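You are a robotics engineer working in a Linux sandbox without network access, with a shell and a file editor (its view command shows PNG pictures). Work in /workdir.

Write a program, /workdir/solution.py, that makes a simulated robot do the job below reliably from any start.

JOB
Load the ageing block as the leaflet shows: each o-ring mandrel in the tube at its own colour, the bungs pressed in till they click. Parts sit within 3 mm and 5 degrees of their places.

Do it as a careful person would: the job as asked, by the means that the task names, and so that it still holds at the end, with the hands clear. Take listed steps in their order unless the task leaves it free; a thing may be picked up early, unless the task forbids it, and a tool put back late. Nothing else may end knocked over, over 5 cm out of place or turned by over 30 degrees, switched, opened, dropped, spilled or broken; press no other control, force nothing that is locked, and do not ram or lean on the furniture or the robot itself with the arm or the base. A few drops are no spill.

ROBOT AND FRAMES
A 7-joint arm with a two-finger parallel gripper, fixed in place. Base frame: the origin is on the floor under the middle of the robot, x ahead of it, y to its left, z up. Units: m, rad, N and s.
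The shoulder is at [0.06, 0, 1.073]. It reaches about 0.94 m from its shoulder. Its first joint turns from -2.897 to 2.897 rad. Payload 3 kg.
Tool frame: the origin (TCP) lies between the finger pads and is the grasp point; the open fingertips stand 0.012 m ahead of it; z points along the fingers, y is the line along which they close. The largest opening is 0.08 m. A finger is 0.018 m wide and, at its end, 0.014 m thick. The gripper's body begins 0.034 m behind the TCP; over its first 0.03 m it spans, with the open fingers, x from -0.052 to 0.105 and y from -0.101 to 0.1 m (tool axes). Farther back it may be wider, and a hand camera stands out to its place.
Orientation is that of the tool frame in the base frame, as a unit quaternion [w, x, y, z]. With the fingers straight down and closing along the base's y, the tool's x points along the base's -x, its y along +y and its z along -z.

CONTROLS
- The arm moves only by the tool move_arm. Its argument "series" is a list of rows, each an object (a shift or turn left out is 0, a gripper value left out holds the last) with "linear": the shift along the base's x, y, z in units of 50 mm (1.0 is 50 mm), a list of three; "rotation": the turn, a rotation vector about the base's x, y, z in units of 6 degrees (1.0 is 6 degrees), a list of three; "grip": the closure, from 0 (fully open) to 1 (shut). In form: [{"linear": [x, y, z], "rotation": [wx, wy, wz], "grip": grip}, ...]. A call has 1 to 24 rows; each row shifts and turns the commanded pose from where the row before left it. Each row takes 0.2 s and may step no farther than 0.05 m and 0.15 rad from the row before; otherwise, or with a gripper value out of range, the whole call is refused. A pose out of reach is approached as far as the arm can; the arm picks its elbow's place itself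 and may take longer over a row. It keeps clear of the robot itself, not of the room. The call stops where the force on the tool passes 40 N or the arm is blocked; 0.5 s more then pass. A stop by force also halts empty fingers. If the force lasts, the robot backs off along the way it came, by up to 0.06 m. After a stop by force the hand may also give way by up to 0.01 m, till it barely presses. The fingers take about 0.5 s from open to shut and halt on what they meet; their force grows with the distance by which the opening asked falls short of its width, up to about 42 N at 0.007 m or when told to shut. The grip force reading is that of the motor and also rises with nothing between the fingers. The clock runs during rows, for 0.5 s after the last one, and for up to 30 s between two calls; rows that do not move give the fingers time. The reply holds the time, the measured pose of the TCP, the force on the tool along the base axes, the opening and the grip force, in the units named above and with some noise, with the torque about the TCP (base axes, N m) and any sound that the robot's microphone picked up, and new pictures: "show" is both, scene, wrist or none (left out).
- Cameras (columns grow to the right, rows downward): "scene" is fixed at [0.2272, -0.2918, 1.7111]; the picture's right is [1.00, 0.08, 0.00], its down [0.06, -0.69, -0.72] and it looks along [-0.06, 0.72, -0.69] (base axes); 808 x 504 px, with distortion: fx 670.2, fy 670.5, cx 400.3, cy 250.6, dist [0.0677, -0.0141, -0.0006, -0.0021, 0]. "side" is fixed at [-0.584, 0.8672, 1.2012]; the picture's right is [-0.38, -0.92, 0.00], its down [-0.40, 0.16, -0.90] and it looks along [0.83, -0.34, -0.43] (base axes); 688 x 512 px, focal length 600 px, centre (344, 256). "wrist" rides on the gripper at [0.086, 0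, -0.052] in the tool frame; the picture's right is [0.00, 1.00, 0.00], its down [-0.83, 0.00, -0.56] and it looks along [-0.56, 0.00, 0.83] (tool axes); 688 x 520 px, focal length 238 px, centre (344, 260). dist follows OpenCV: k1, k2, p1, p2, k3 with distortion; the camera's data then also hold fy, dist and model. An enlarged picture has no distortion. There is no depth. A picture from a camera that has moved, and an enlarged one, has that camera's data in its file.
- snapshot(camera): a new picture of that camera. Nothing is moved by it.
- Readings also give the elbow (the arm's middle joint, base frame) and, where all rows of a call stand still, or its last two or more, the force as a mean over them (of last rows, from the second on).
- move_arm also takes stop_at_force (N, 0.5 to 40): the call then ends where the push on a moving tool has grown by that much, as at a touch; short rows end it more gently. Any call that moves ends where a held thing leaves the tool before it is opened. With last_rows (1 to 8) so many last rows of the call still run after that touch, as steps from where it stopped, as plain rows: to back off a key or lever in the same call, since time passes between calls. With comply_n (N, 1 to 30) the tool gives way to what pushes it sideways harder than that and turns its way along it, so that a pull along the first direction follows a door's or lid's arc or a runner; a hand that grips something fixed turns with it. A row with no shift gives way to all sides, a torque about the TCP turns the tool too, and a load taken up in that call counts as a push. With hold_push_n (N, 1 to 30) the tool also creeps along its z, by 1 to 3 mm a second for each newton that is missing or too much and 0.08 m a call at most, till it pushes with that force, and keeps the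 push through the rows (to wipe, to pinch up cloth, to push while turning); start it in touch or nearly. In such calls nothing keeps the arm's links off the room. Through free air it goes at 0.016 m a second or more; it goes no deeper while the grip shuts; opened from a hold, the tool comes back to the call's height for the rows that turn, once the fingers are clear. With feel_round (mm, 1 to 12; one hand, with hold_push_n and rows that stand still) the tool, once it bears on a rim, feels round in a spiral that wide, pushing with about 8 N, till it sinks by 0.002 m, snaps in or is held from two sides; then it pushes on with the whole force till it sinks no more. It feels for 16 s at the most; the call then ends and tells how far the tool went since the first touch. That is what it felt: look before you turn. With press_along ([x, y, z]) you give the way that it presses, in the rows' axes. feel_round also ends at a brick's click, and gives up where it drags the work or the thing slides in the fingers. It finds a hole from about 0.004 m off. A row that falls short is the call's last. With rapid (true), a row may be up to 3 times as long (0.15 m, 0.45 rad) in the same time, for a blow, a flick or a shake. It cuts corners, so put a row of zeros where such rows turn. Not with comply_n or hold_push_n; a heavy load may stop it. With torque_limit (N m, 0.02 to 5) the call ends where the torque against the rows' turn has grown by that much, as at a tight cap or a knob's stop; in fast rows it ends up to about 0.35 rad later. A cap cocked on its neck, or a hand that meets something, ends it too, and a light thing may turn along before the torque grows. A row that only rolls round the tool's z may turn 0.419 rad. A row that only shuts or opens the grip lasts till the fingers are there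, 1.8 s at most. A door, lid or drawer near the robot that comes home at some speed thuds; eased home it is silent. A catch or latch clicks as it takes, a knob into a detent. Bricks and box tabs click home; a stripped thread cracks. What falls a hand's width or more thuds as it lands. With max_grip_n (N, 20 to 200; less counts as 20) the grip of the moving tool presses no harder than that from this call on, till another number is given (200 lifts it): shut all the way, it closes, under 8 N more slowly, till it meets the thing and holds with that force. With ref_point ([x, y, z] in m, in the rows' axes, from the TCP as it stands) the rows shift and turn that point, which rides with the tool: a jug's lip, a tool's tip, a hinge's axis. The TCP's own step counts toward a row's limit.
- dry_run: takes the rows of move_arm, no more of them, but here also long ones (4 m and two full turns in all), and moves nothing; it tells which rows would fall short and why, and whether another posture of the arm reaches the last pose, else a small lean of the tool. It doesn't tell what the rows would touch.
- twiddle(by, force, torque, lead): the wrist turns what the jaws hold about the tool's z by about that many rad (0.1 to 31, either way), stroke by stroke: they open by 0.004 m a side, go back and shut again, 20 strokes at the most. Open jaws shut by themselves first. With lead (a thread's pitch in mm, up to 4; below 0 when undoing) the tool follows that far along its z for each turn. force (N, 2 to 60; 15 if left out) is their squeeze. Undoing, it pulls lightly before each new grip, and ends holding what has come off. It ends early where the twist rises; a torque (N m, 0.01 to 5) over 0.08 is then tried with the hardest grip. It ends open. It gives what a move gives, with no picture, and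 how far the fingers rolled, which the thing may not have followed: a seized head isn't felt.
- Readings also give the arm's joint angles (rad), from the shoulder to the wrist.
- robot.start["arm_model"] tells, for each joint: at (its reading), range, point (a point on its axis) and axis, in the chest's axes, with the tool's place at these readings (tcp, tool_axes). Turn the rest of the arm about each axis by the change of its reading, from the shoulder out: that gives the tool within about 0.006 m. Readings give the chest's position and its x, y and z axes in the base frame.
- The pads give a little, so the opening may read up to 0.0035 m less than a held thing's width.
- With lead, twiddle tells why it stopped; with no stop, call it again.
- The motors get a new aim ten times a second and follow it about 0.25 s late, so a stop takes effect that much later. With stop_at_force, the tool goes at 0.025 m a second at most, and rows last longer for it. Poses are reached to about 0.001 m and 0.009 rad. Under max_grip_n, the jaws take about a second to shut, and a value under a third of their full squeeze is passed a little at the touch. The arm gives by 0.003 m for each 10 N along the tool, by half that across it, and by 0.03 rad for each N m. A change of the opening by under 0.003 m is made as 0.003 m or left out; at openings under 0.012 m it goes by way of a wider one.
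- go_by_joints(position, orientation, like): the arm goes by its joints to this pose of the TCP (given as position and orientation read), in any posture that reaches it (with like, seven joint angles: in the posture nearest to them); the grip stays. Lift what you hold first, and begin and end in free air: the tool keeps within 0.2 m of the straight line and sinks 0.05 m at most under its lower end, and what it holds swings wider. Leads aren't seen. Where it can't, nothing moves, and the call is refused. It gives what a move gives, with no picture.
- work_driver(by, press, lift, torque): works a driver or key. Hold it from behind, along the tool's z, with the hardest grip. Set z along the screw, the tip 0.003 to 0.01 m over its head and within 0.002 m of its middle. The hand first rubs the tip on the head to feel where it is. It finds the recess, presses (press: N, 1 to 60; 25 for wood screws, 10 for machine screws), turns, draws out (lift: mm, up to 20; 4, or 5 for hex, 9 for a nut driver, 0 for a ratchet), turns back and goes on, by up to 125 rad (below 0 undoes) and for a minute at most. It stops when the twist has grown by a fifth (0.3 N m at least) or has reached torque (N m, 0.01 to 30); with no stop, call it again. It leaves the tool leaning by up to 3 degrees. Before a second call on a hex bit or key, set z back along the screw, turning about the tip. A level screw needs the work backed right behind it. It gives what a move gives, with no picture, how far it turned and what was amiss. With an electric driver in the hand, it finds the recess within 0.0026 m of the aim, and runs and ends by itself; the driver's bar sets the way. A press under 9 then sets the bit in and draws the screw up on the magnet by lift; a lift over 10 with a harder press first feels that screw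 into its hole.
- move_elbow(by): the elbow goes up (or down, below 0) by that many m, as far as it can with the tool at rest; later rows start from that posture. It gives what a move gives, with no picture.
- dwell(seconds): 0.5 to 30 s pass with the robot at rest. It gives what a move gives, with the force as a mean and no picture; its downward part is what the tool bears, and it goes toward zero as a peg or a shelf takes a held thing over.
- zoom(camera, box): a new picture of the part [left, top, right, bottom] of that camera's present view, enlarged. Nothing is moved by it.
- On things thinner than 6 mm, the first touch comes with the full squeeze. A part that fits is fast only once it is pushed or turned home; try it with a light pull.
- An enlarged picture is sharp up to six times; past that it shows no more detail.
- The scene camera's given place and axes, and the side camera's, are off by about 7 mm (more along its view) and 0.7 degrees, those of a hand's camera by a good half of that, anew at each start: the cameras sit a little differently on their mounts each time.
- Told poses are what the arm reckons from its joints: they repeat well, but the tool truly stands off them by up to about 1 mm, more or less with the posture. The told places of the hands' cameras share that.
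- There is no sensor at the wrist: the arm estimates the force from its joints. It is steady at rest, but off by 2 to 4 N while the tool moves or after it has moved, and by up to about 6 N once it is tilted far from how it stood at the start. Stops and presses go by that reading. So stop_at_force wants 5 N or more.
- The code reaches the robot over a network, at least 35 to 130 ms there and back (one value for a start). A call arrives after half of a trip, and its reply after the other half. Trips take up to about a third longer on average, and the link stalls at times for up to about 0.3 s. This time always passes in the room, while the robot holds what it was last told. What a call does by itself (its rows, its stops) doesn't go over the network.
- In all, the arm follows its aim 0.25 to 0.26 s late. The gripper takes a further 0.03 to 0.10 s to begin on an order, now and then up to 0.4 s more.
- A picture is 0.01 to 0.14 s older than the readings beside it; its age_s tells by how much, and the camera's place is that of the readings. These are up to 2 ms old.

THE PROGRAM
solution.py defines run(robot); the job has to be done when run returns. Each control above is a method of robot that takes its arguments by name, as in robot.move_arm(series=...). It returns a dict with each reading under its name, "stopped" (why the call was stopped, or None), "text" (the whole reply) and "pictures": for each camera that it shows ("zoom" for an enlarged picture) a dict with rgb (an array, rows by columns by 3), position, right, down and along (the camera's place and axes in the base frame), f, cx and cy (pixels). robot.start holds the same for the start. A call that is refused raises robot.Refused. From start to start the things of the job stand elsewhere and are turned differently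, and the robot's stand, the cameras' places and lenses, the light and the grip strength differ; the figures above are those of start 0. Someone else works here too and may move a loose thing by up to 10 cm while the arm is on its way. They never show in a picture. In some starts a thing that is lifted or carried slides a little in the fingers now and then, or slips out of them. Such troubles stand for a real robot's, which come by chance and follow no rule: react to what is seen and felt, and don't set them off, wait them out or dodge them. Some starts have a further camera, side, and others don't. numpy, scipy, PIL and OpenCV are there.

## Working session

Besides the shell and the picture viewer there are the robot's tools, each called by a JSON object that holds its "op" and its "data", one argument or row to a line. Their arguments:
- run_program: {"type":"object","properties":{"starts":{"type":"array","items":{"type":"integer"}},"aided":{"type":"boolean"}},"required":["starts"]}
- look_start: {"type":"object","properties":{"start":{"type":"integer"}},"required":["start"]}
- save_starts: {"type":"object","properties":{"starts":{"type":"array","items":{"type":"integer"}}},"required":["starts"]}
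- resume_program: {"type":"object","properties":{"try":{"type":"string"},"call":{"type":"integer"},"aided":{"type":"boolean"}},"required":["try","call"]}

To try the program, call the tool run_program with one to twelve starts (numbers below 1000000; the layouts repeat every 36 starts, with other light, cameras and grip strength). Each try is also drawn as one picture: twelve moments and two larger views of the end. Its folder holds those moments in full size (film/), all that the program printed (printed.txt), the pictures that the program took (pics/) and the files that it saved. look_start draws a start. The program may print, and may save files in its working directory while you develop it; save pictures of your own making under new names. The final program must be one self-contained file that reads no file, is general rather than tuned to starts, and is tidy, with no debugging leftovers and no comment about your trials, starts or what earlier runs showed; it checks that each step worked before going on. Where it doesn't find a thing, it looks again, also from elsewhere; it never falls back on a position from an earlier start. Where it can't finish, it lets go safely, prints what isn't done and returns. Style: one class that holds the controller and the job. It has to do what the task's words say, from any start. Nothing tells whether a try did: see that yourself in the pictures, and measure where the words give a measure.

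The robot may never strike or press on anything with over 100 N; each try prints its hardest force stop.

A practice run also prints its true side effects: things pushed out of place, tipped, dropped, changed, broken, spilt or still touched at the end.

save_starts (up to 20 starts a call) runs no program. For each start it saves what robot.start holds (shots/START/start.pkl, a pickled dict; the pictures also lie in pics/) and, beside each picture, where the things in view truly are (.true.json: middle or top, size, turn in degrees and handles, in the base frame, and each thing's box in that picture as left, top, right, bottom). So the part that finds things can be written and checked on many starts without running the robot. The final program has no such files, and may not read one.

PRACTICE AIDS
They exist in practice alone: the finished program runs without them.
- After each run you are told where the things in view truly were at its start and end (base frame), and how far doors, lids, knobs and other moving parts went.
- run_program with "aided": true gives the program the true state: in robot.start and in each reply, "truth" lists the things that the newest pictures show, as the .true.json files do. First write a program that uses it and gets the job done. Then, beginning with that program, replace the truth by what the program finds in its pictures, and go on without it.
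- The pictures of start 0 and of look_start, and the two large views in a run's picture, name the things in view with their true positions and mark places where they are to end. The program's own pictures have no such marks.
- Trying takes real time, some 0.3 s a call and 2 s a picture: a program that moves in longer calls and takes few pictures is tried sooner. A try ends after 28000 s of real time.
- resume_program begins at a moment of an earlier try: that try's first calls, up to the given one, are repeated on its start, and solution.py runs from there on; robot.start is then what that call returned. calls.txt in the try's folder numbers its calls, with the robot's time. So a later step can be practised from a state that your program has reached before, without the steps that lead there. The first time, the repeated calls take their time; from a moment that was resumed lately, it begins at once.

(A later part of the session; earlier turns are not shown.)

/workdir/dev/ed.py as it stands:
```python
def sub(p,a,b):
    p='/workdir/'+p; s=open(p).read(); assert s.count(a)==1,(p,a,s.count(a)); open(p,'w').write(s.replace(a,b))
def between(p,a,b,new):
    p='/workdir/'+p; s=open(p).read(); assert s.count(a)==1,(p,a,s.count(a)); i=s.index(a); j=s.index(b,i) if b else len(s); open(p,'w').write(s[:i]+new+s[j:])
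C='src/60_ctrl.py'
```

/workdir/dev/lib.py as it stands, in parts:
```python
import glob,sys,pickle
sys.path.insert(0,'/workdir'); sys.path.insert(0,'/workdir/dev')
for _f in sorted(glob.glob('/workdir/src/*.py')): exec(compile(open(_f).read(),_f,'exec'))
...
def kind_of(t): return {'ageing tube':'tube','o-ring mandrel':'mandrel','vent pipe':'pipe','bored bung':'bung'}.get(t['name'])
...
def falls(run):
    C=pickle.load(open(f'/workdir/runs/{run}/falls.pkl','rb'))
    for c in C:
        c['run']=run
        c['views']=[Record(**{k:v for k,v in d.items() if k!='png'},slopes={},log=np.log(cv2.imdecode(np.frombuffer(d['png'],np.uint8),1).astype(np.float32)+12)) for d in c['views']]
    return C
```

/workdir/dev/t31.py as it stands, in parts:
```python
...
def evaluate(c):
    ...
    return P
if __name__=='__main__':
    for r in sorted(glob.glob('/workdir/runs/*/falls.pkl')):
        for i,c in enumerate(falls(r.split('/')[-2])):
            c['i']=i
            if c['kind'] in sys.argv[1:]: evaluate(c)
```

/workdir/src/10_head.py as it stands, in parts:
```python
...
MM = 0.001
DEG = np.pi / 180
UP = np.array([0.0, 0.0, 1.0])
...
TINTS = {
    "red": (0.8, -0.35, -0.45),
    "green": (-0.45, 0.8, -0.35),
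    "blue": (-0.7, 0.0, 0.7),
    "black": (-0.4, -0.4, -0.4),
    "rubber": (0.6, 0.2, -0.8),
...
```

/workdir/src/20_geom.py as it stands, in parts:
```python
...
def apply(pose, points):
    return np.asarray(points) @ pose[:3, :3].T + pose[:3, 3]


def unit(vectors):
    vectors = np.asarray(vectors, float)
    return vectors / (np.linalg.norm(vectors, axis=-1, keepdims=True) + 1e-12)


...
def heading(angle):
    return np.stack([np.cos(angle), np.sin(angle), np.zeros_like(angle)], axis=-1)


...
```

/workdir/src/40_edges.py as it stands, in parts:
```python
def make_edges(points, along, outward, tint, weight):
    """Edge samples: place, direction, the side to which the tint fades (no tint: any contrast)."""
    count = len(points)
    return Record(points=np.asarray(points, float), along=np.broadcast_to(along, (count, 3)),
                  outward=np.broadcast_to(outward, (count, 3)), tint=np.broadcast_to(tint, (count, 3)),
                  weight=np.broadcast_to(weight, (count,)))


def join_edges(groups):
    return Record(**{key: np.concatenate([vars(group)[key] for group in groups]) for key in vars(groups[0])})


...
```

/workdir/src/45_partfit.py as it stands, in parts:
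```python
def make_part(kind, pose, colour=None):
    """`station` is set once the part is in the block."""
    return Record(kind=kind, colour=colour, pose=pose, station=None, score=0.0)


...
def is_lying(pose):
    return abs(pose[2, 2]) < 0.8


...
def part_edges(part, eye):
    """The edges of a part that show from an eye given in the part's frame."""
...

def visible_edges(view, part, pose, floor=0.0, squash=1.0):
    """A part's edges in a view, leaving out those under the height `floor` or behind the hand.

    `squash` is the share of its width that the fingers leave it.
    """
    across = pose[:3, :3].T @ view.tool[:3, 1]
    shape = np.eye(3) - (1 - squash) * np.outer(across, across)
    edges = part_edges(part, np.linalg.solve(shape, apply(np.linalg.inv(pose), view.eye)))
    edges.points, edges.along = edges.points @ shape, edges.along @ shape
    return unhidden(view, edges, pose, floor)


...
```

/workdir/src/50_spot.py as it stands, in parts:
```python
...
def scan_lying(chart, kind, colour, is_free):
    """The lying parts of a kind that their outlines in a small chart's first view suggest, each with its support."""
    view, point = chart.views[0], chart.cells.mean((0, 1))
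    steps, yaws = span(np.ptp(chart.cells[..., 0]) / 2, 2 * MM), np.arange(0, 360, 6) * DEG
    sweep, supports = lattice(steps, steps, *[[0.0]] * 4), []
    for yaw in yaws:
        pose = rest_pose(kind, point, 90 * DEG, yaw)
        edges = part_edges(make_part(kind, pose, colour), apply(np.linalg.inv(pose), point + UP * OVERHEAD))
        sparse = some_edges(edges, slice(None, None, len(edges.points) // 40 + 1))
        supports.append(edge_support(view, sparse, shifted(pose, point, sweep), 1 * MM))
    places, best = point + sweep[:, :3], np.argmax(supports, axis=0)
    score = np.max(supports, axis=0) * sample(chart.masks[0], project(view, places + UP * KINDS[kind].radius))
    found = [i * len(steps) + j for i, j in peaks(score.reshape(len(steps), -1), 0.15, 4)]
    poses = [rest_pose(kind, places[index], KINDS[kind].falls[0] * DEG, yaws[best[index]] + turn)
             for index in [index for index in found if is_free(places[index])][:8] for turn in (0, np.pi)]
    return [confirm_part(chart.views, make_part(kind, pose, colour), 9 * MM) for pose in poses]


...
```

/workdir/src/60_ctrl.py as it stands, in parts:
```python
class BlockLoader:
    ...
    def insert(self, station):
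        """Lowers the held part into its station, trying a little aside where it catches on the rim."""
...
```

View /tmp/m.png

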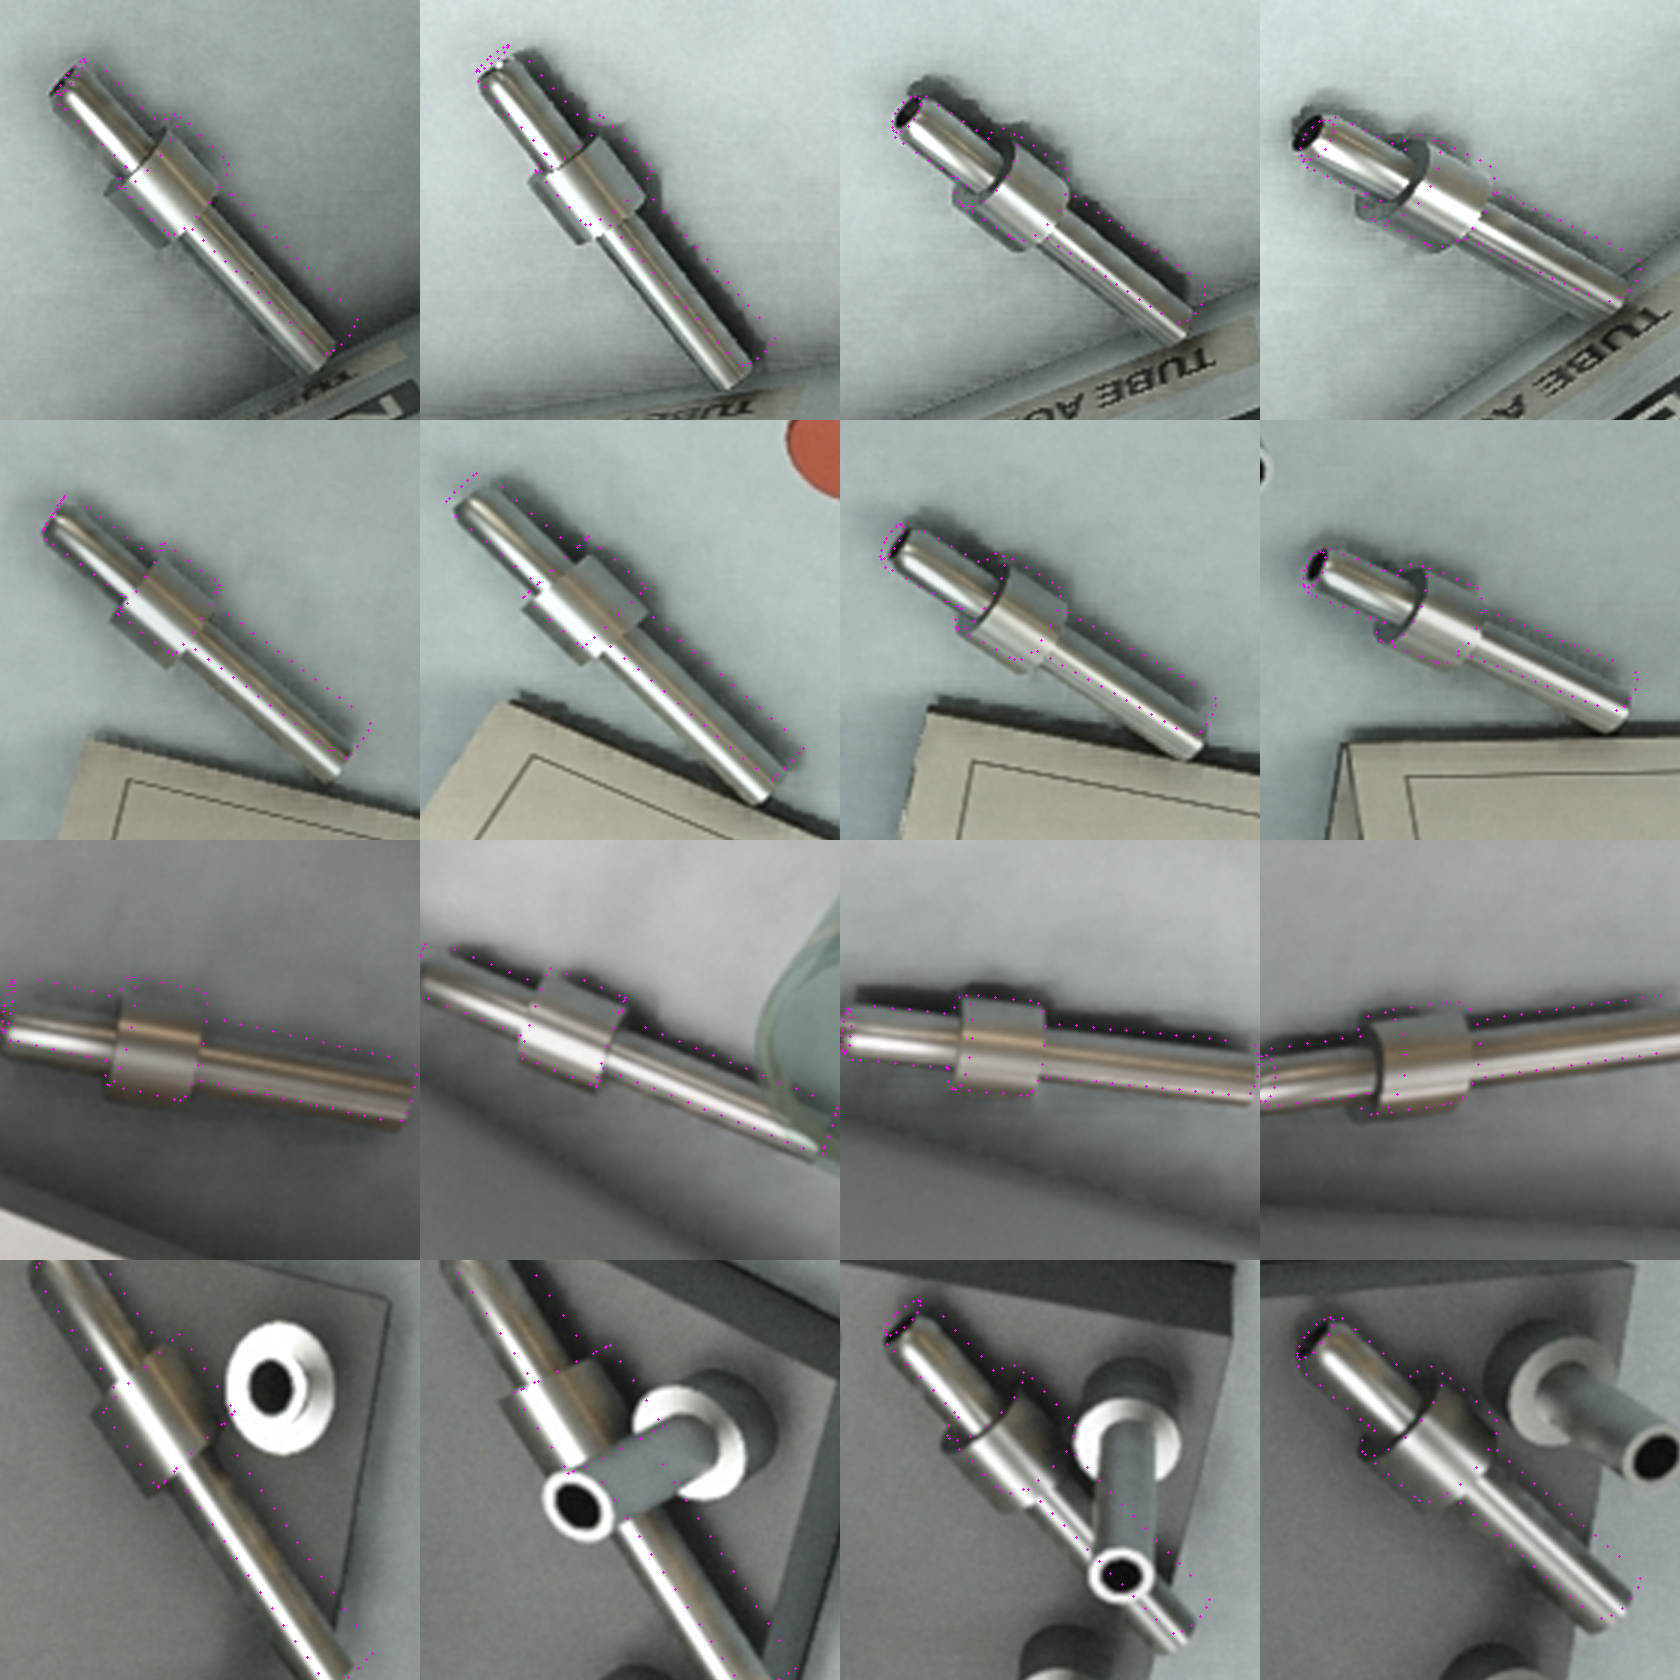

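```bash
cd /workdir && python3 - <<'E'
import sys; sys.path.insert(0,'/workdir/dev')
from ed import *
sub('src/45_partfit.py','def visible_edges(','''def with_gleam(edges, eye, up):
    """A lying pipe's sides hardly show, but a bright stripe runs along it; eye and up are in its own frame."""
    middle = np.arctan2(*(unit(eye[:2]) + up[:2])[::-1])
    heights = np.arange(3, 61, 1.5) * MM
    radii = np.where(np.abs(heights - 22.5 * MM) < 5.5 * MM, 7 * MM, 4 * MM)
    stripe = [make_edges(np.outer(radii, heading(middle + side * GLEAM * DEG)) + np.outer(heights, UP), UP,
                         heading(middle + side * 90 * DEG), -unit(TINTS["black"]), 1.0) for side in (-1, 1)]
    edges.weight = np.where(np.abs(edges.along[:, 2]) > 0.5, SIDEW, CROSSW)
    return join_edges([edges, *stripe])


GLEAM, SIDEW, CROSSW = 22, 0.2, 1.0


def shown_edges(part, pose, eye):
    """The edges of a part at a pose that show from an eye given in the part's frame."""
    edges = part_edges(part, eye)
    return with_gleam(edges, eye, pose[2, :3]) if part.kind == "pipe" and is_lying(pose) else edges


def visible_edges(''')
sub('src/45_partfit.py','edges = part_edges(part, np.linalg.solve(','edges = shown_edges(part, pose, np.linalg.solve(')
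sub('src/50_spot.py','edges = part_edges(make_part(kind, pose, colour), apply(','edges = shown_edges(make_part(kind, pose, colour), pose, apply(')
sub('src/50_spot.py','len(edges.points) // 40 + 1','len(edges.points) // 60 + 1')
s=open('/workdir/dev/t31.py').read()
s=s[:s.index("if __name__")]+'''if __name__=='__main__':
    import lib
    for a in sys.argv[2:]: exec(a,vars(lib))
    for r in sorted(glob.glob('/workdir/runs/*/falls.pkl')):
        for i,c in enumerate(falls(r.split('/')[-2])):
            c['i']=i
            if c['kind'] in sys.argv[1].split(','):
                if os.environ.get('LY') and not any(t['tilt']>30 and np.linalg.norm((t['centre']-c['point'])[:2])<.13 for T in c['truths'] for t in T if kind_of(t)==c['kind']): continue
                evaluate(c)
'''
open('/workdir/dev/t31.py','w').write(s)
E
export OMP_NUM_THREADS=1 OPENBLAS_NUM_THREADS=1; (LY=1 python3 dev/t31.py pipe "SIDEW=0.5" > /tmp/a.txt) & LY=1 python3 dev/t31.py pipe; wait; echo; cat /tmp/a.txt
```

```text
3 0 pipe [d55 z7 t90: 0.47 e3.8 t78 alt0.38] false 0.40 t79 z10 33s
3 3 pipe [d94 z7 t90: 0.43 e3.2 t80 alt0.38] far204 [d94 z36 t0: 0.59 e0.7 t0] [d18 z7 t90: 0.57 e1.9 t89 alt0.42] false 0.35 t56 z21 29s
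4 2 pipe [d95 z36 t0: 0.73 e0.9 t0] [d108 z36 t0: 0.81 e0.8 t0] [d40 z7 t90: 0.54 e1.0 t92 alt0.47] false 0.00 t0 z52 30s
7 1 pipe [d59 z36 t0: 0.65 e1.5 t0] [d67 z7 t90: 0.59 e2.0 t90 alt0.47] false 0.36 t96 z7 34s
7 2 pipe [d89 z36 t0: 0.65 e1.5 t0] [d52 z7 t90: 0.53 e3.1 t92 alt0.50] [d34 z7 t90: 0.54 e2.1 t89 alt0.48] false 0.36 t92 z8 32s
7 3 pipe [d33 z7 t90: 0.59 e1.1 t92 alt0.46] [d48 z7 t90: 0.57 e2.7 t93 alt0.45] [d39 z7 t90: 0.56 e2.4 t90 alt0.47] [d33 z7 t90: 0.62 e1.1 t93 alt0.46] false 0.32 t95 z5 27s
9 1 pipe [d31 z36 t0: MISS] [d26 z29 t90: 0.56 e0.9 t92 alt0.48] [d20 z36 t0: MISS] [d66 z36 t0: MISS] false 0.33 t112 z15 32s

3 0 pipe [d55 z7 t90: 0.50 e3.8 t78 alt0.41] false 0.42 t79 z10 33s
3 3 pipe [d94 z7 t90: 0.45 e4.0 t81 alt0.41] far204 [d94 z36 t0: 0.59 e0.7 t0] [d18 z7 t90: 0.50 e1.4 t92 alt0.44] false 0.42 t101 z11 33s
4 2 pipe [d95 z36 t0: 0.73 e0.9 t0] [d108 z36 t0: 0.81 e0.8 t0] [d40 z7 t90: 0.56 e2.8 t97 alt0.46] false 0.00 t0 z52 29s
7 1 pipe [d59 z36 t0: 0.65 e1.5 t0] [d67 z7 t90: 0.59 e2.0 t90 alt0.49] false 0.41 t93 z6 34s
7 2 pipe [d89 z36 t0: 0.65 e1.5 t0] [d52 z7 t90: 0.56 e3.0 t91 alt0.52] [d34 z7 t90: 0.57 e1.6 t92 alt0.52] false 0.39 t93 z8 30s
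7 3 pipe [d33 z7 t90: 0.54 e1.0 t91 alt0.48] [d48 z7 t90: 0.59 e2.7 t93 alt0.48] [d39 z7 t90: 0.53 e2.0 t93 alt0.49] [d33 z7 t90: 0.63 e1.8 t90 alt0.49] false 0.36 t95 z6 29s
9 1 pipe [d31 z36 t0: MISS] [d26 z29 t90: 0.59 e1.3 t90 alt0.47] [d20 z36 t0: MISS] [d66 z36 t0: MISS] false 0.40 t113 z15 31s
```

```bash
cd /workdir && ls && wc -l src/* && cat mk.sh && cat src/10_head.py src/15_parts.py src/20_geom.py
```

```text
dev
lay.py
mk.sh
pics
runs
shots
solution.py
src
src_old1
src_old2
src_old3
start0
   86 src/10_head.py
   52 src/15_parts.py
   56 src/20_geom.py
   93 src/30_view.py
   60 src/35_hand.py
  221 src/40_edges.py
  206 src/45_partfit.py
  198 src/50_spot.py
  128 src/55_plan.py
  731 src/60_ctrl.py
    2 src/90_run.py
 1833 total
#!/bin/bash
cd /workdir
if [ "$1" = final ]; then cat src/*.py > solution.py; else cat $(ls src/*.py | grep -v 90_run) dev/wrap.py $@ > solution.py; fi
python3 -m pyflakes solution.py 2>/dev/null; python3 -c "import ast;ast.parse(open('solution.py').read())"; wc -l solution.py
"""Loads the tube ageing block: tubes, mandrels by colour, bungs, vent pipes.

Everything is located with the hand camera, which is first calibrated on the block.
Parts are found by their colours and measured by fitting their outlines to edges.
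Grasps and paths are chosen against a model of the hand and of what stands on the bench.
A pose is a 4 x 4 matrix; a part's frame has its origin in the foot and z along its axis.
"""
import functools
import itertools
from types import SimpleNamespace as Record

import cv2
import numpy as np
from scipy.optimize import least_squares
from scipy.spatial.transform import Rotation

MM = 0.001
DEG = np.pi / 180
UP = np.array([0.0, 0.0, 1.0])

# The robot.
SHOULDER = np.array([0.06, 0.0, 1.073])
CAMERA_MOUNT = np.array([0.086, 0.0, -0.052])
FULL_OPENING = 80 * MM
FINGERTIP, FINGER_WIDTH = 12 * MM, 18 * MM
WRIST_BEHIND, WRIST_ASIDE, WRIST_REACH = 0.207, 0.088, 0.705
WRIST_RANGE = (-100 * DEG, 190 * DEG)
ROW_SHIFT, ROW_TURN = 35 * MM, 0.12
GRASP_GAP, TIGHT_GAP, RELEASE_GAP = 16 * MM, 5 * MM, 8 * MM
LEANS = np.array([0, 12, -12, 24, -24, 32, -32, 39, -39, 45, -45, 50, -50]) * DEG

# The bench's height only guides the first look; the views from above clear the leaflet by this height.
USUAL_BENCH_HEIGHT = 0.73
OVERHEAD = 0.31

# The block; its frame lies in the middle of its top, with x along the stations.
STATIONS = ("red", "black", "blue", "green")
BLOCK_SIZE = np.array([240, 75, 55]) * MM
STATION_X = (np.arange(4) - 1.5) * 57.2 * MM
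HOLE_Y, HOLE_RADIUS, HOLE_DEPTH = 9 * MM, 16.8 * MM, 40 * MM
PATCH_Y, PATCH_SIZE = -23.5 * MM, np.array([38, 19]) * MM

# The leaflet's face: width, length up the slope, lean from the vertical.
LEAFLET_WIDTH, LEAFLET_LENGTH, LEAFLET_LEAN = 0.425, 0.303, 30 * DEG

# Which way each material's logarithmic RGB differs from a neutral grey.
TINTS = {
    "red": (0.8, -0.35, -0.45),
    "green": (-0.45, 0.8, -0.35),
    "blue": (-0.7, 0.0, 0.7),
    "black": (-0.4, -0.4, -0.4),
    "rubber": (0.6, 0.2, -0.8),
    "glass": (-0.8, 0.55, 0.25),
    "band": (0.5, 0.0, -0.5),
    "plain": (0.0, 0.0, 0.0),
}

# Colours as they differ from the bench's: brightness, red over green, yellow over blue; and their spread.
SHADE_AXES = np.array([[1 / 3, 1 / 3, 1 / 3], [1, -1, 0], [0.5, 0.5, -1]], np.float32)
SHADES = {
    "bench": ((-0.05, 0.0, 0.0), (0.2, 0.035, 0.045)),
    "card": ((-0.2, 0.075, 0.135), (0.5, 0.04, 0.055)),
    "slate": ((-0.6, 0.02, 0.04), (0.3, 0.04, 0.045)),
    "glass": ((-0.55, -0.16, 0.02), (0.4, 0.07, 0.08)),
    "rubber": ((-0.25, 0.18, 0.44), (0.35, 0.08, 0.14)),
    "red": ((-0.8, 0.65, 0.52), (0.7, 0.25, 0.22)),
    "green": ((-0.9, -0.35, 0.2), (0.6, 0.17, 0.11)),
    "blue": ((-0.8, -0.22, -0.43), (0.6, 0.14, 0.2)),
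    "black": ((-1.6, 0.05, 0.06), (0.55, 0.1, 0.1)),
}

# The square holders of tubes and pipes.
HOLDER_WIDTHS, HOLDER_HEIGHT = {"rack": 110 * MM, "stand": 70 * MM}, 22 * MM
RACK_PITCH, RACK_FLOOR, PIPE_PITCH = 62 * MM, 4 * MM, 46 * MM

# The grid on which views of the bench are compared.
CELL = 3 * MM

# Setting in: the sideways nudges to try, along the tool's x and y, and how far over its seat a bung is twisted.
NUDGES = np.array([(0, 0), (0, 0), (2, 0), (-2, 0), (0, 2), (0, -2), (4, 0), (-4, 0)]) * MM
TWIST_HEIGHT = 6 * MM

# The share of its width that a bung keeps where it gives in the grip.
BUNG_SQUASH = 0.81


def o_ring(height):
    """Profile corners of one ring on a mandrel, and of the stem above it."""
    corners = [(9 + 2.4 * np.sin(angle), height - 2.4 * np.cos(angle), "own") for angle in np.arange(-1, 8) * 30 * DEG]
    return [(6.8, height - 1, "own"), *corners, (6.8, height + 1, "plain")]


# The parts are turned shapes, listed in the leaflet's order. A profile runs from the foot to the top:
# radius and height in mm, and the material from there on ("own" is a mandrel's colour).
# hold, width: how far from the foot the fingers take it, and how wide it is there.
# entry, seat: over the block's top, the rim that the foot passes and where the foot ends up.
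# body, core: heights at which its shade shows, and within what radius.
# falls: the tilts in degrees at which it may lie. rights: those from which it stands up when let go.
KINDS = {
    "tube": Record(
        profile=[(0, 0, "glass"), (14, 0, "glass"), (15, 1.5, "glass"), (15, 73, "band"), (15, 79, "glass"),
                 (15, 85, "glass"), (0, 85, "glass")],
        length=85 * MM, radius=15 * MM, hold=76 * MM, width=30 * MM, entry=0.0, seat=-40 * MM,
        shade="glass", body=np.array([12, 30, 48, 66]) * MM, core=12 * MM,
        falls=(90, 180), rights=(0,)),
    "mandrel": Record(
        profile=[(0, 0, "plain"), (11, 0, "plain"), (12, 1, "plain"), (12, 4.5, "plain"), (6.8, 4.5, "plain"),
                 *o_ring(14.5), *o_ring(26.5), *o_ring(38.5), (6.8, 48, "own"), (6.95, 48.2, "own"),
                 (6.95, 63, "own"), (6.05, 64, "own"), (0, 64, "own")],
        length=64 * MM, radius=12 * MM, hold=62 * MM, width=14 * MM, entry=45 * MM, seat=-36 * MM,
        shade=None, body=np.array([27, 39, 52, 62]) * MM, core=6 * MM,
        falls=(91,), rights=(0,)),
    "bung": Record(
        profile=[(0, 0, "rubber"), (11, 0, "rubber"), (12.7, 6, "rubber"), (12.7, 12.5, "rubber"),
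                 (16.5, 12.5, "rubber"), (16.5, 23, "rubber"), (15.6, 24, "rubber"), (5.65, 24, "rubber"),
                 (4.4, 20, "rubber"), (4.4, 5, "rubber"), (0, 5, "rubber")],
        length=24 * MM, radius=16.5 * MM, hold=22 * MM, width=33 * MM, entry=45 * MM, seat=33 * MM,
        shade="rubber", body=np.array([22]) * MM, core=15 * MM,
        falls=(90, 70, 180), rights=(0, 10, 20)),
    "pipe": Record(
        profile=[(0, 0, "plain"), (3.2, 0, "plain"), (4, 1.2, "plain"), (4, 17, "plain"), (7, 17, "plain"),
                 (7, 28, "plain"), (4, 28, "plain"), (4, 62, "plain"), (2.9, 62, "black"), (2.9, 50, "black"),
                 (0, 50, "black")],
        length=62 * MM, radius=7 * MM, hold=52 * MM, width=8 * MM, entry=57 * MM, seat=40 * MM,
        shade="slate", body=np.array([23, 40, 55]) * MM, core=4 * MM,
        falls=(93, 82), rights=()),
}



# The least edge support for a part seen from afar, from close by and in its seat; and by how much
# another pose in the fingers has to fit better to count as a slide.
SURE = {
    "tube": Record(afar=0.3, close=0.28, seated=0.3, slid=0.1),
    "mandrel": Record(afar=0.5, close=0.45, seated=0.27, slid=0.06),
    "bung": Record(afar=0.66, close=0.55, seated=0.5, slid=0.15),
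    "pipe": Record(afar=0.36, close=0.5, seated=0.45, slid=0.1),
}
def make_pose(position, turn=(0.0, 0.0, 0.0)):
    """The pose with this position and rotation (a matrix or a rotation vector)."""
    pose = np.eye(4)
    pose[:3, :3] = turn if np.ndim(turn) == 2 else Rotation.from_rotvec(turn).as_matrix()
    pose[:3, 3] = position
    return pose


def raised(pose, height):
    return make_pose(UP * height) @ pose


def apply(pose, points):
    return np.asarray(points) @ pose[:3, :3].T + pose[:3, 3]


def unit(vectors):
    vectors = np.asarray(vectors, float)
    return vectors / (np.linalg.norm(vectors, axis=-1, keepdims=True) + 1e-12)


def wrap(angle):
    return (angle + np.pi) % (2 * np.pi) - np.pi


def heading(angle):
    return np.stack([np.cos(angle), np.sin(angle), np.zeros_like(angle)], axis=-1)


def bearing(point):
    """The direction in which a point lies from the shoulder."""
    return np.arctan2(point[1] - SHOULDER[1], point[0] - SHOULDER[0])


def polar(point):
    """A point's bearing, and its level distance from the shoulder."""
    return bearing(point), np.hypot(*(point - SHOULDER)[:2])


def tool_axes(yaw, lean=0.0):
    """Fingers down and the camera towards yaw; a lean tips the fingers away from the camera."""
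    x = heading(yaw)
    upright = np.column_stack([x, np.cross(-UP, x), -UP])
    return upright @ Rotation.from_rotvec([0, -lean, 0]).as_matrix()


def lattice(*axes):
    """All combinations of the given values, one to a row."""
    return np.stack(np.meshgrid(*axes, indexing="ij"), axis=-1).reshape(-1, len(axes))


def span(reach, step):
    count = int(round(reach / step))
    return np.arange(-count, count + 1) * step
```

```bash
cd /workdir && cat src/30_view.py src/35_hand.py src/40_edges.py
```

```text
def make_view(picture):
    """A picture with its camera; `log` holds the logarithm of its colours, `screens` the boxes that hide things."""
    return Record(
        log=np.log(picture["rgb"].astype(np.float32) + 12),
        eye=np.array(picture["position"], float),
        axes=np.array([picture["right"], picture["down"], picture["along"]], float),
        focal=picture["f"],
        centre=np.array([picture["cx"], picture["cy"]]) - 0.5,
        radial=np.array(picture.get("dist", (0.0, 0.0)))[:2],
        tool=None,
        screens=[],
        slopes={},
    )


def project(view, points):
    """Pixel coordinates; far outside the picture for points behind the camera."""
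    local = (points - view.eye) @ view.axes.T
    flat = local[..., :2] / np.maximum(local[..., 2:], 1e-3)
    if view.radial.any():
        r2 = np.minimum((flat**2).sum(-1, keepdims=True), 1.0)
        flat = flat * (1 + view.radial[0] * r2 + view.radial[1] * r2**2)
    return np.where(local[..., 2:] > 1e-3, flat * view.focal + view.centre, -1e4)


def pixel_size(view, point):
    return max((point - view.eye) @ view.axes[2], 0.02) / view.focal


def in_picture(view, pixels, margin=1):
    height, width = view.log.shape[:2]
    return ((pixels > margin) & (pixels < (width - 1 - margin, height - 1 - margin))).all(-1)


def sample(image, pixels):
    """The image's values at pixels of any shape; zero outside it."""
    flat = np.clip(pixels.reshape(-1, 2), -1e4, 1e4).astype(np.float32)
    padded = np.resize(flat, (len(flat) // 1024 + 1, 1024, 2))
    values = cv2.remap(image, padded, None, cv2.INTER_LINEAR)
    return values.reshape(-1, *image.shape[2:])[: len(flat)].reshape(*pixels.shape[:-1], *image.shape[2:])


def ramp(value, low, high):
    return np.clip((value - low) / (high - low), 0, 1)


def peaks(score, floor, distance):
    """Indices of a map's local maxima over the floor, best first."""
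    size = 2 * distance + 1
    tops = cv2.dilate(score.astype(np.float32), np.ones((size, size), np.uint8))
    found = np.argwhere((score.astype(np.float32) >= tops) & (score > floor))
    kept = []
    for index in found[np.argsort(-score[tuple(found.T)])]:
        if all(np.abs(index - other).max() > distance for other in kept):
            kept.append(index)
    return kept


def block_likeness(view, poses):
    """How well the four patches stand out, each in its colour, from a pale top at each pose."""
    inside = lattice([-11 * MM, 0, 11 * MM], [-3 * MM, 3 * MM], [0.0])
    beside = lattice([-27.5 * MM, 27.5 * MM], [-3 * MM, 3 * MM], [0.0])
    patches = lattice(STATION_X, [PATCH_Y], [0.0])[:, None] + np.vstack([inside, beside])
    points = np.einsum("nij,ksj->nksi", poses[:, :3, :3], patches) + poses[:, None, None, :3, 3]
    pixels = project(view, points)
    colours = sample(view.log, pixels)
    step = colours[:, :, : len(inside)] - colours[:, :, len(inside):].mean(2, keepdims=True)
    tinted = (step * np.array([TINTS[name] for name in STATIONS])[:, None]).sum(-1)
    likeness = ramp(tinted, 0.05, 0.45) * ramp(-step.mean(-1), 0.1, 0.4)
    return (likeness.mean(2) * in_picture(view, pixels).all(2)).prod(1) ** 0.25


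def spot_block(view, height):
    """The likeliest pose of the block's top in one picture, and its likeness."""
    xs = ys = span(1.0, 5 * MM)
    cells = lattice(xs, ys, [height])
    blueness = sample(view.log, project(view, cells)) @ TINTS["blue"]
    blueness = cv2.blur(blueness.reshape(len(xs), len(ys)).astype(np.float32), (3, 3))
    blueness -= cv2.blur(blueness, (15, 15))
    spots = [np.array([xs[i], ys[j], height]) for i, j in peaks(blueness, 0.1, 3)[:40]]
    blue_patch = make_pose([-STATION_X[STATIONS.index("blue")], -PATCH_Y, 0])
    turns = np.array([make_pose([0, 0, 0], UP * yaw) @ blue_patch for yaw in np.arange(0, 360, 2) * DEG])
    best = (0.0, None)
    for spot in spots:
        poses = np.concatenate([make_pose(spot + shift) @ turns for shift in lattice(*[span(4 * MM, 4 * MM)] * 2, [0])])
        likeness = block_likeness(view, poses)
        if likeness.max() > best[0]:
            best = (likeness.max(), poses[likeness >= 0.98 * likeness.max()].mean(0))
    if best[1] is None:
        return best
    return best[0], make_pose(best[1][:3, 3], UP * np.arctan2(best[1][1, 0], best[1][0, 0]))


def make_box(pose, low, high):
    """A box by its corners in the frame of a pose; with rows of corners, several boxes."""
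    return Record(pose=pose, low=np.array(low, float), high=np.array(high, float))


def hand_box(tool, opening, rows=slice(None)):
    """The hand as boxes, or some of them. The fingers come last."""
    gap = opening / 2 / MM
    boxes = np.array([
        [(-22, -102, -75), (22, 102, -34)],
        [(-33, -102, -122), (33, 102, -75)],
        [(-53, -18, -88), (-22, 18, -41)],
        [(65, -22, -88), (117, 22, -40)],
        [(22, -8, -102), (75, 8, -68)],
        [(-80, -85, -260), (80, 85, -104)],
        [(-11, gap, -34), (11, gap + 27, -14)],
        [(-11, -gap - 27, -34), (11, -gap, -14)],
        [(-10, gap, -14), (10, gap + 19, -5)],
        [(-10, -gap - 19, -14), (10, -gap, -5)],
        [(-9, gap, -5), (9, gap + 14, 12)],
        [(-9, -gap - 14, -5), (9, -gap, 12)],
    ]) * MM
    return make_box(tool, boxes[rows, 0], boxes[rows, 1])


def tip_box(tool, opening):
    return hand_box(tool, opening, slice(-2, None))


def hand_view(picture, tool, opening, mount):
    """A view of the hand camera, placed by the tool's pose and the calibrated mount."""
    view = make_view(picture)
    view.tool, view.opening, view.told_axes = tool, opening, view.axes
    aim_view(view, mount)
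    return view


def aim_view(view, mount):
    view.eye = apply(view.tool, CAMERA_MOUNT + mount[:3])
    view.axes = Rotation.from_rotvec(mount[3:]).as_matrix() @ view.told_axes


def hidden_by(view, box, points):
    """Which points have the box between them and the eye."""
    to_box = np.linalg.inv(box.pose)
    eye = apply(to_box, view.eye)
    rays = (apply(to_box, points) - eye)[..., None, :]
    rays = np.where(np.abs(rays) < 1e-9, 1e-9, rays)
    first, second = (box.low - eye) / rays, (box.high - eye) / rays
    enter, leave = np.minimum(first, second).max(-1), np.maximum(first, second).min(-1)
    return ((enter < leave) & (enter > 0) & (enter < 1)).any(-1)


def hidden_by_hand(view, points):
    if view.tool is None:
        return np.zeros(points.shape[:-1], bool)
    hand = hand_box(view.tool, view.opening + 3 * MM, [0, 6, 7, 8, 9, 10, 11])
    return hidden_by(view, make_box(view.tool, hand.low - 1 * MM, hand.high + 1 * MM), points)


def make_edges(points, along, outward, tint, weight):
    """Edge samples: place, direction, the side to which the tint fades (no tint: any contrast)."""
    count = len(points)
    return Record(points=np.asarray(points, float), along=np.broadcast_to(along, (count, 3)),
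                  outward=np.broadcast_to(outward, (count, 3)), tint=np.broadcast_to(tint, (count, 3)),
                  weight=np.broadcast_to(weight, (count,)))


def join_edges(groups):
    return Record(**{key: np.concatenate([vars(group)[key] for group in groups]) for key in vars(groups[0])})


def some_edges(edges, keep):
    return Record(**{key: value[keep] for key, value in vars(edges).items()})


def unhidden(view, edges, pose, floor=0.0):
    """The edges that are in the picture, not behind the hand or a screen and not under the height `floor`."""
    points = apply(pose, edges.points)
    shows = (points[:, 2] > floor) & in_picture(view, project(view, points), 4) & ~hidden_by_hand(view, points)
    for box in view.screens:
        shows &= ~hidden_by(view, box, points)
    return some_edges(edges, shows)


def rectangle_edges(middle, size, count, tint, weight):
    """The border of a level rectangle, with so many samples to a side."""
    steps = np.linspace(-0.43, 0.43, count)[:, None]
    return join_edges([make_edges((outward / 2 + steps * np.cross(UP, outward)) * [*size, 0] + middle,
                                  np.cross(UP, outward), outward, tint, weight)
                       for outward in heading(np.arange(4) * 90 * DEG)])


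def hole_edges(middle, radius, count, weight):
    radial = heading(np.linspace(0, 2 * np.pi, count, endpoint=False))
    return make_edges(middle + radial * radius, np.cross(UP, radial), radial, unit(TINTS["black"]), weight)


def block_edges(holes=range(4)):
    """The borders of the patches and of the given holes; with holes missing, that of the top as well."""
    groups = [rectangle_edges([x, PATCH_Y, 0], PATCH_SIZE, 9, unit(TINTS["black"]), 1.0) for x in STATION_X]
    groups += [hole_edges([STATION_X[index], HOLE_Y, 0], HOLE_RADIUS, 24, 0.5) for index in holes]
    if len(holes) < 4:
        groups.append(rectangle_edges(np.zeros(3), BLOCK_SIZE[:2], 20, np.zeros(3), 0.4))
    return join_edges(groups)


def edge_normals(view, edges, pose):
    """Where the edges lie in the picture, and their outward normals there."""
    pixels = project(view, apply(pose, edges.points))
    along = unit(project(view, apply(pose, edges.points + 1e-4 * edges.along)) - pixels)
    normals = along[:, ::-1] * [1, -1]
    outward = project(view, apply(pose, edges.points + 1e-4 * edges.outward)) - pixels
    return pixels, normals * np.where((outward * normals).sum(-1, keepdims=True) < 0, -1, 1)


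def contrast(view, blur, pixels, normals, tint):
    """The colour step across and along the expected edges, at a blur given in pixels."""
    blur = round(max(blur, 0.8) * 4) / 4
    if blur not in view.slopes:
        smooth = cv2.GaussianBlur(view.log, (0, 0), blur)
        gain = np.hypot(blur, 1.0) * 2.5 / 8
        view.slopes[blur] = [cv2.Sobel(smooth, -1, *order, scale=gain) for order in ((1, 0), (0, 1))]
    right, down = (sample(slope, pixels) for slope in view.slopes[blur])
    nx, ny = normals[..., :1].astype(np.float32), normals[..., 1:].astype(np.float32)
    tinted = tint.any(-1)
    steps = []
    for step in (-right * nx - down * ny, right * ny - down * nx):
        steps.append(np.where(tinted, np.einsum("...c,...c", step, tint.astype(np.float32)),
                              0.4 * np.sqrt(np.einsum("...c,...c", step, step))))
    return np.maximum(steps[0], 0), steps[1]


def edge_support(view, edges, poses, blur):
    """For each of some nearby poses, the share of the edges that the picture bears out."""
    middle = poses[len(poses) // 2]
    _, normals = edge_normals(view, edges, middle)
    blur = blur / pixel_size(view, apply(middle, edges.points.mean(0)))
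    shares = []
    for chunk in np.array_split(poses, len(poses) // 500 + 1):
        pixels = project(view, edges.points @ chunk[:, :3, :3].transpose(0, 2, 1) + chunk[:, None, :3, 3])
        across, along = contrast(view, blur, pixels, normals, edges.tint)
        shares.append(across**2 / (across**2 + 4 * along**2 + 0.04**2) @ edges.weight)
    return np.concatenate(shares) / edges.weight.sum()


def find_edges(view, edges, pose, reach):
    """The nearest strong edge within reach of each sample: pixels, normals and trust."""
    pixels, normals = edge_normals(view, edges, pose)
    size = pixel_size(view, apply(pose, edges.points.mean(0)))
    reach = max(reach / size, 1.5)
    steps = np.arange(-np.ceil(reach) - 1, np.ceil(reach) + 2)
    line = pixels[:, None] + steps[:, None] * normals[:, None]
    across, along = contrast(view, 0.2 * MM / size, line, normals[:, None], edges.tint[:, None])
    before, here, after = across[:, :-2], across[:, 1:-1], across[:, 2:]
    trust = (here >= before) * (here > after) * here**2 / (here**2 + 4 * along[:, 1:-1] ** 2 + 0.05**2)
    best = (np.sqrt(here) * trust * np.exp(-((steps[1:-1] / reach) ** 2))).argmax(1)
    before, here, after, trust = (values[np.arange(len(best)), best] for values in (before, here, after, trust))
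    offset = steps[1:-1][best] + np.clip(0.5 * (after - before) / (2 * here - before - after + 1e-9), -0.5, 0.5)
    trust = trust * edges.weight * in_picture(view, pixels, reach + 2)
    return pixels + offset[:, None] * normals, normals, trust


def shifted(pose, pivot, twists):
    """The pose moved by each twist: a shift, and a turn about the pivot."""
    moves = np.tile(np.eye(4), (len(twists), 1, 1))
    moves[:, :3, :3] = Rotation.from_rotvec(twists[:, 3:]).as_matrix()
    moves[:, :3, 3] = twists[:, :3] + pivot - moves[:, :3, :3] @ pivot
    return moves @ pose


def snap_to_edges(sightings, pose, pivot, freedoms, reach):
    """Refines a pose on pairs of a view and its edges; a row of `freedoms` is a twist of a size that may be needed."""
    start, amounts = pose, np.zeros(len(freedoms))
    size = max(pixel_size(view, pivot) for view, _ in sightings)

    def gaps_at(trial):
        return np.concatenate([((project(view, apply(trial, edges.points)) - pixels) * normals).sum(1)
                               * pixel_size(view, pivot) for (view, edges), (pixels, normals, _) in zip(sightings, found)])

    for reach in np.geomspace(reach, 0.4 * MM, 4):
        found = [find_edges(view, edges, pose, reach) for view, edges in sightings]
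        trust, scale = np.concatenate([each[2] for each in found]), max(0.3 * reach, 0.4 * size)
        for _ in range(3):
            trials = shifted(start, pivot, (amounts + np.eye(len(amounts) + 1, len(amounts), -1) * 1e-3) @ freedoms)
            gaps = np.array([gaps_at(trial) for trial in trials])
            slopes = (gaps[1:] - gaps[0]) * 1e3
            weighted = slopes * trust / (1 + (gaps[0] / scale) ** 2) ** 2 / (0.7 * MM) ** 2
            amounts = amounts - np.linalg.solve(weighted @ slopes.T + np.eye(len(amounts)), weighted @ gaps[0] + amounts)
        pose = shifted(start, pivot, amounts[None] @ freedoms)[0]
    return pose


def shift_along(direction, amount):
    return np.r_[np.asarray(direction) * amount, 0.0, 0.0, 0.0]


def turn_about(axis, amount):
    return np.r_[0.0, 0.0, 0.0, np.asarray(axis) * amount]


def best_fit(fits):
    """Of some pairs of a pose and its edge support, that with the most support."""
    return max(fits, key=lambda fit: fit[1])


def fit_pose(view, edges_at, pose, sweep, freedoms, step=1 * MM):
    """Searches the twists in `sweep` round a pose and refines the best: (pose, edge support)."""
    edges = edges_at(pose)
    if len(edges.points) < 20:
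        return pose, 0.0
    pivot = apply(pose, edges.points.mean(0))
    poses = shifted(pose, pivot, sweep)
    sparse = some_edges(edges, slice(None, None, len(edges.points) // 200 + 1))
    support = edge_support(view, sparse, poses, 0.5 * step)
    ends = edges.points[[edges.points[:, 2].argmin(), edges.points[:, 2].argmax()]]
    places = (ends @ poses[:, :3, :3].transpose(0, 2, 1) + poses[:, None, :3, 3])
    pixels = project(view, places)
    best = (pose, 0.0)
    for _ in range(3):
        index = support.argmax()
        if support[index] <= 0:
            break
        edges = edges_at(poses[index])
        if len(edges.points) >= 20:
            pivot = apply(poses[index], edges.points.mean(0))
            fitted = snap_to_edges([(view, edges)], poses[index], pivot, freedoms, 1.2 * step)
            best = best_fit([best, (fitted, edge_support(view, edges, fitted[None], 0.25 * MM)[0])])
        support[np.abs(pixels - pixels[index]).max((1, 2)) * pixel_size(view, pivot) < 1.5 * step] = 0
    return best


LEVEL_FREEDOMS = np.array([shift_along([1, 0, 0], 3 * MM), shift_along([0, 1, 0], 3 * MM)])


def level_sweep(reach, step=1 * MM):
    return lattice(span(reach, step), span(reach, step), *[[0.0]] * 4)


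def fit_block(view, pose, reach, holes=range(4), loose=False):
    """The block's pose from a picture; `loose` also frees its height, for an uncalibrated camera."""
    edges = unhidden(view, block_edges(holes), pose)
    step = max(reach / 8, 1 * MM)
    sweep = lattice(span(reach, step), span(reach, step), [0], [0], [0], span(reach * 4, step * 8))
    freedoms = [*LEVEL_FREEDOMS, turn_about(UP, 2 * DEG)] + [shift_along(UP, 5 * MM)] * loose
    return fit_pose(view, lambda _: edges, pose, sweep, np.array(freedoms), step * (1 + loose))


def calibrate(views, poses):
    """The camera's mount correction and the block's pose, from views of the block and its pose in each."""
    edges = block_edges()
    first = make_pose(np.median([pose[:3, 3] for pose in poses], axis=0), poses[0][:3, :3])
    prior = np.array([4 * MM] * 3 + [0.7 * DEG] * 3 + [20 * MM] * 3 + [3 * DEG])

    def unpack(values):
        values = values * prior
        return values[:6], make_pose(values[6:9] + first[:3, 3], UP * values[9]) @ make_pose([0, 0, 0], first[:3, :3])

    def gaps(values):
        mount, block = unpack(values)
        result = []
        for view, (found, normals, trust) in zip(views, sightings):
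            aim_view(view, mount)
            gap = ((project(view, apply(block, edges.points)) - found) * normals).sum(1)
            result.append(gap * np.sqrt(trust) * pixel_size(view, block[:3, 3]) / (0.5 * MM))
        return np.concatenate(result + [values])

    values = np.zeros(len(prior))
    for reach in (1.5 * MM, 1 * MM, 0.6 * MM):
        sightings = []
        for view, pose in zip(views, poses):
            found, normals, trust = find_edges(view, edges, pose, reach)
            sightings.append((found, normals, trust * ~hidden_by_hand(view, apply(pose, edges.points))))
        values = least_squares(gaps, values, loss="soft_l1", f_scale=0.5).x
        mount, block = unpack(values)
        poses = [block] * len(views)
        for view in views:
            aim_view(view, mount)
    return mount, block
```

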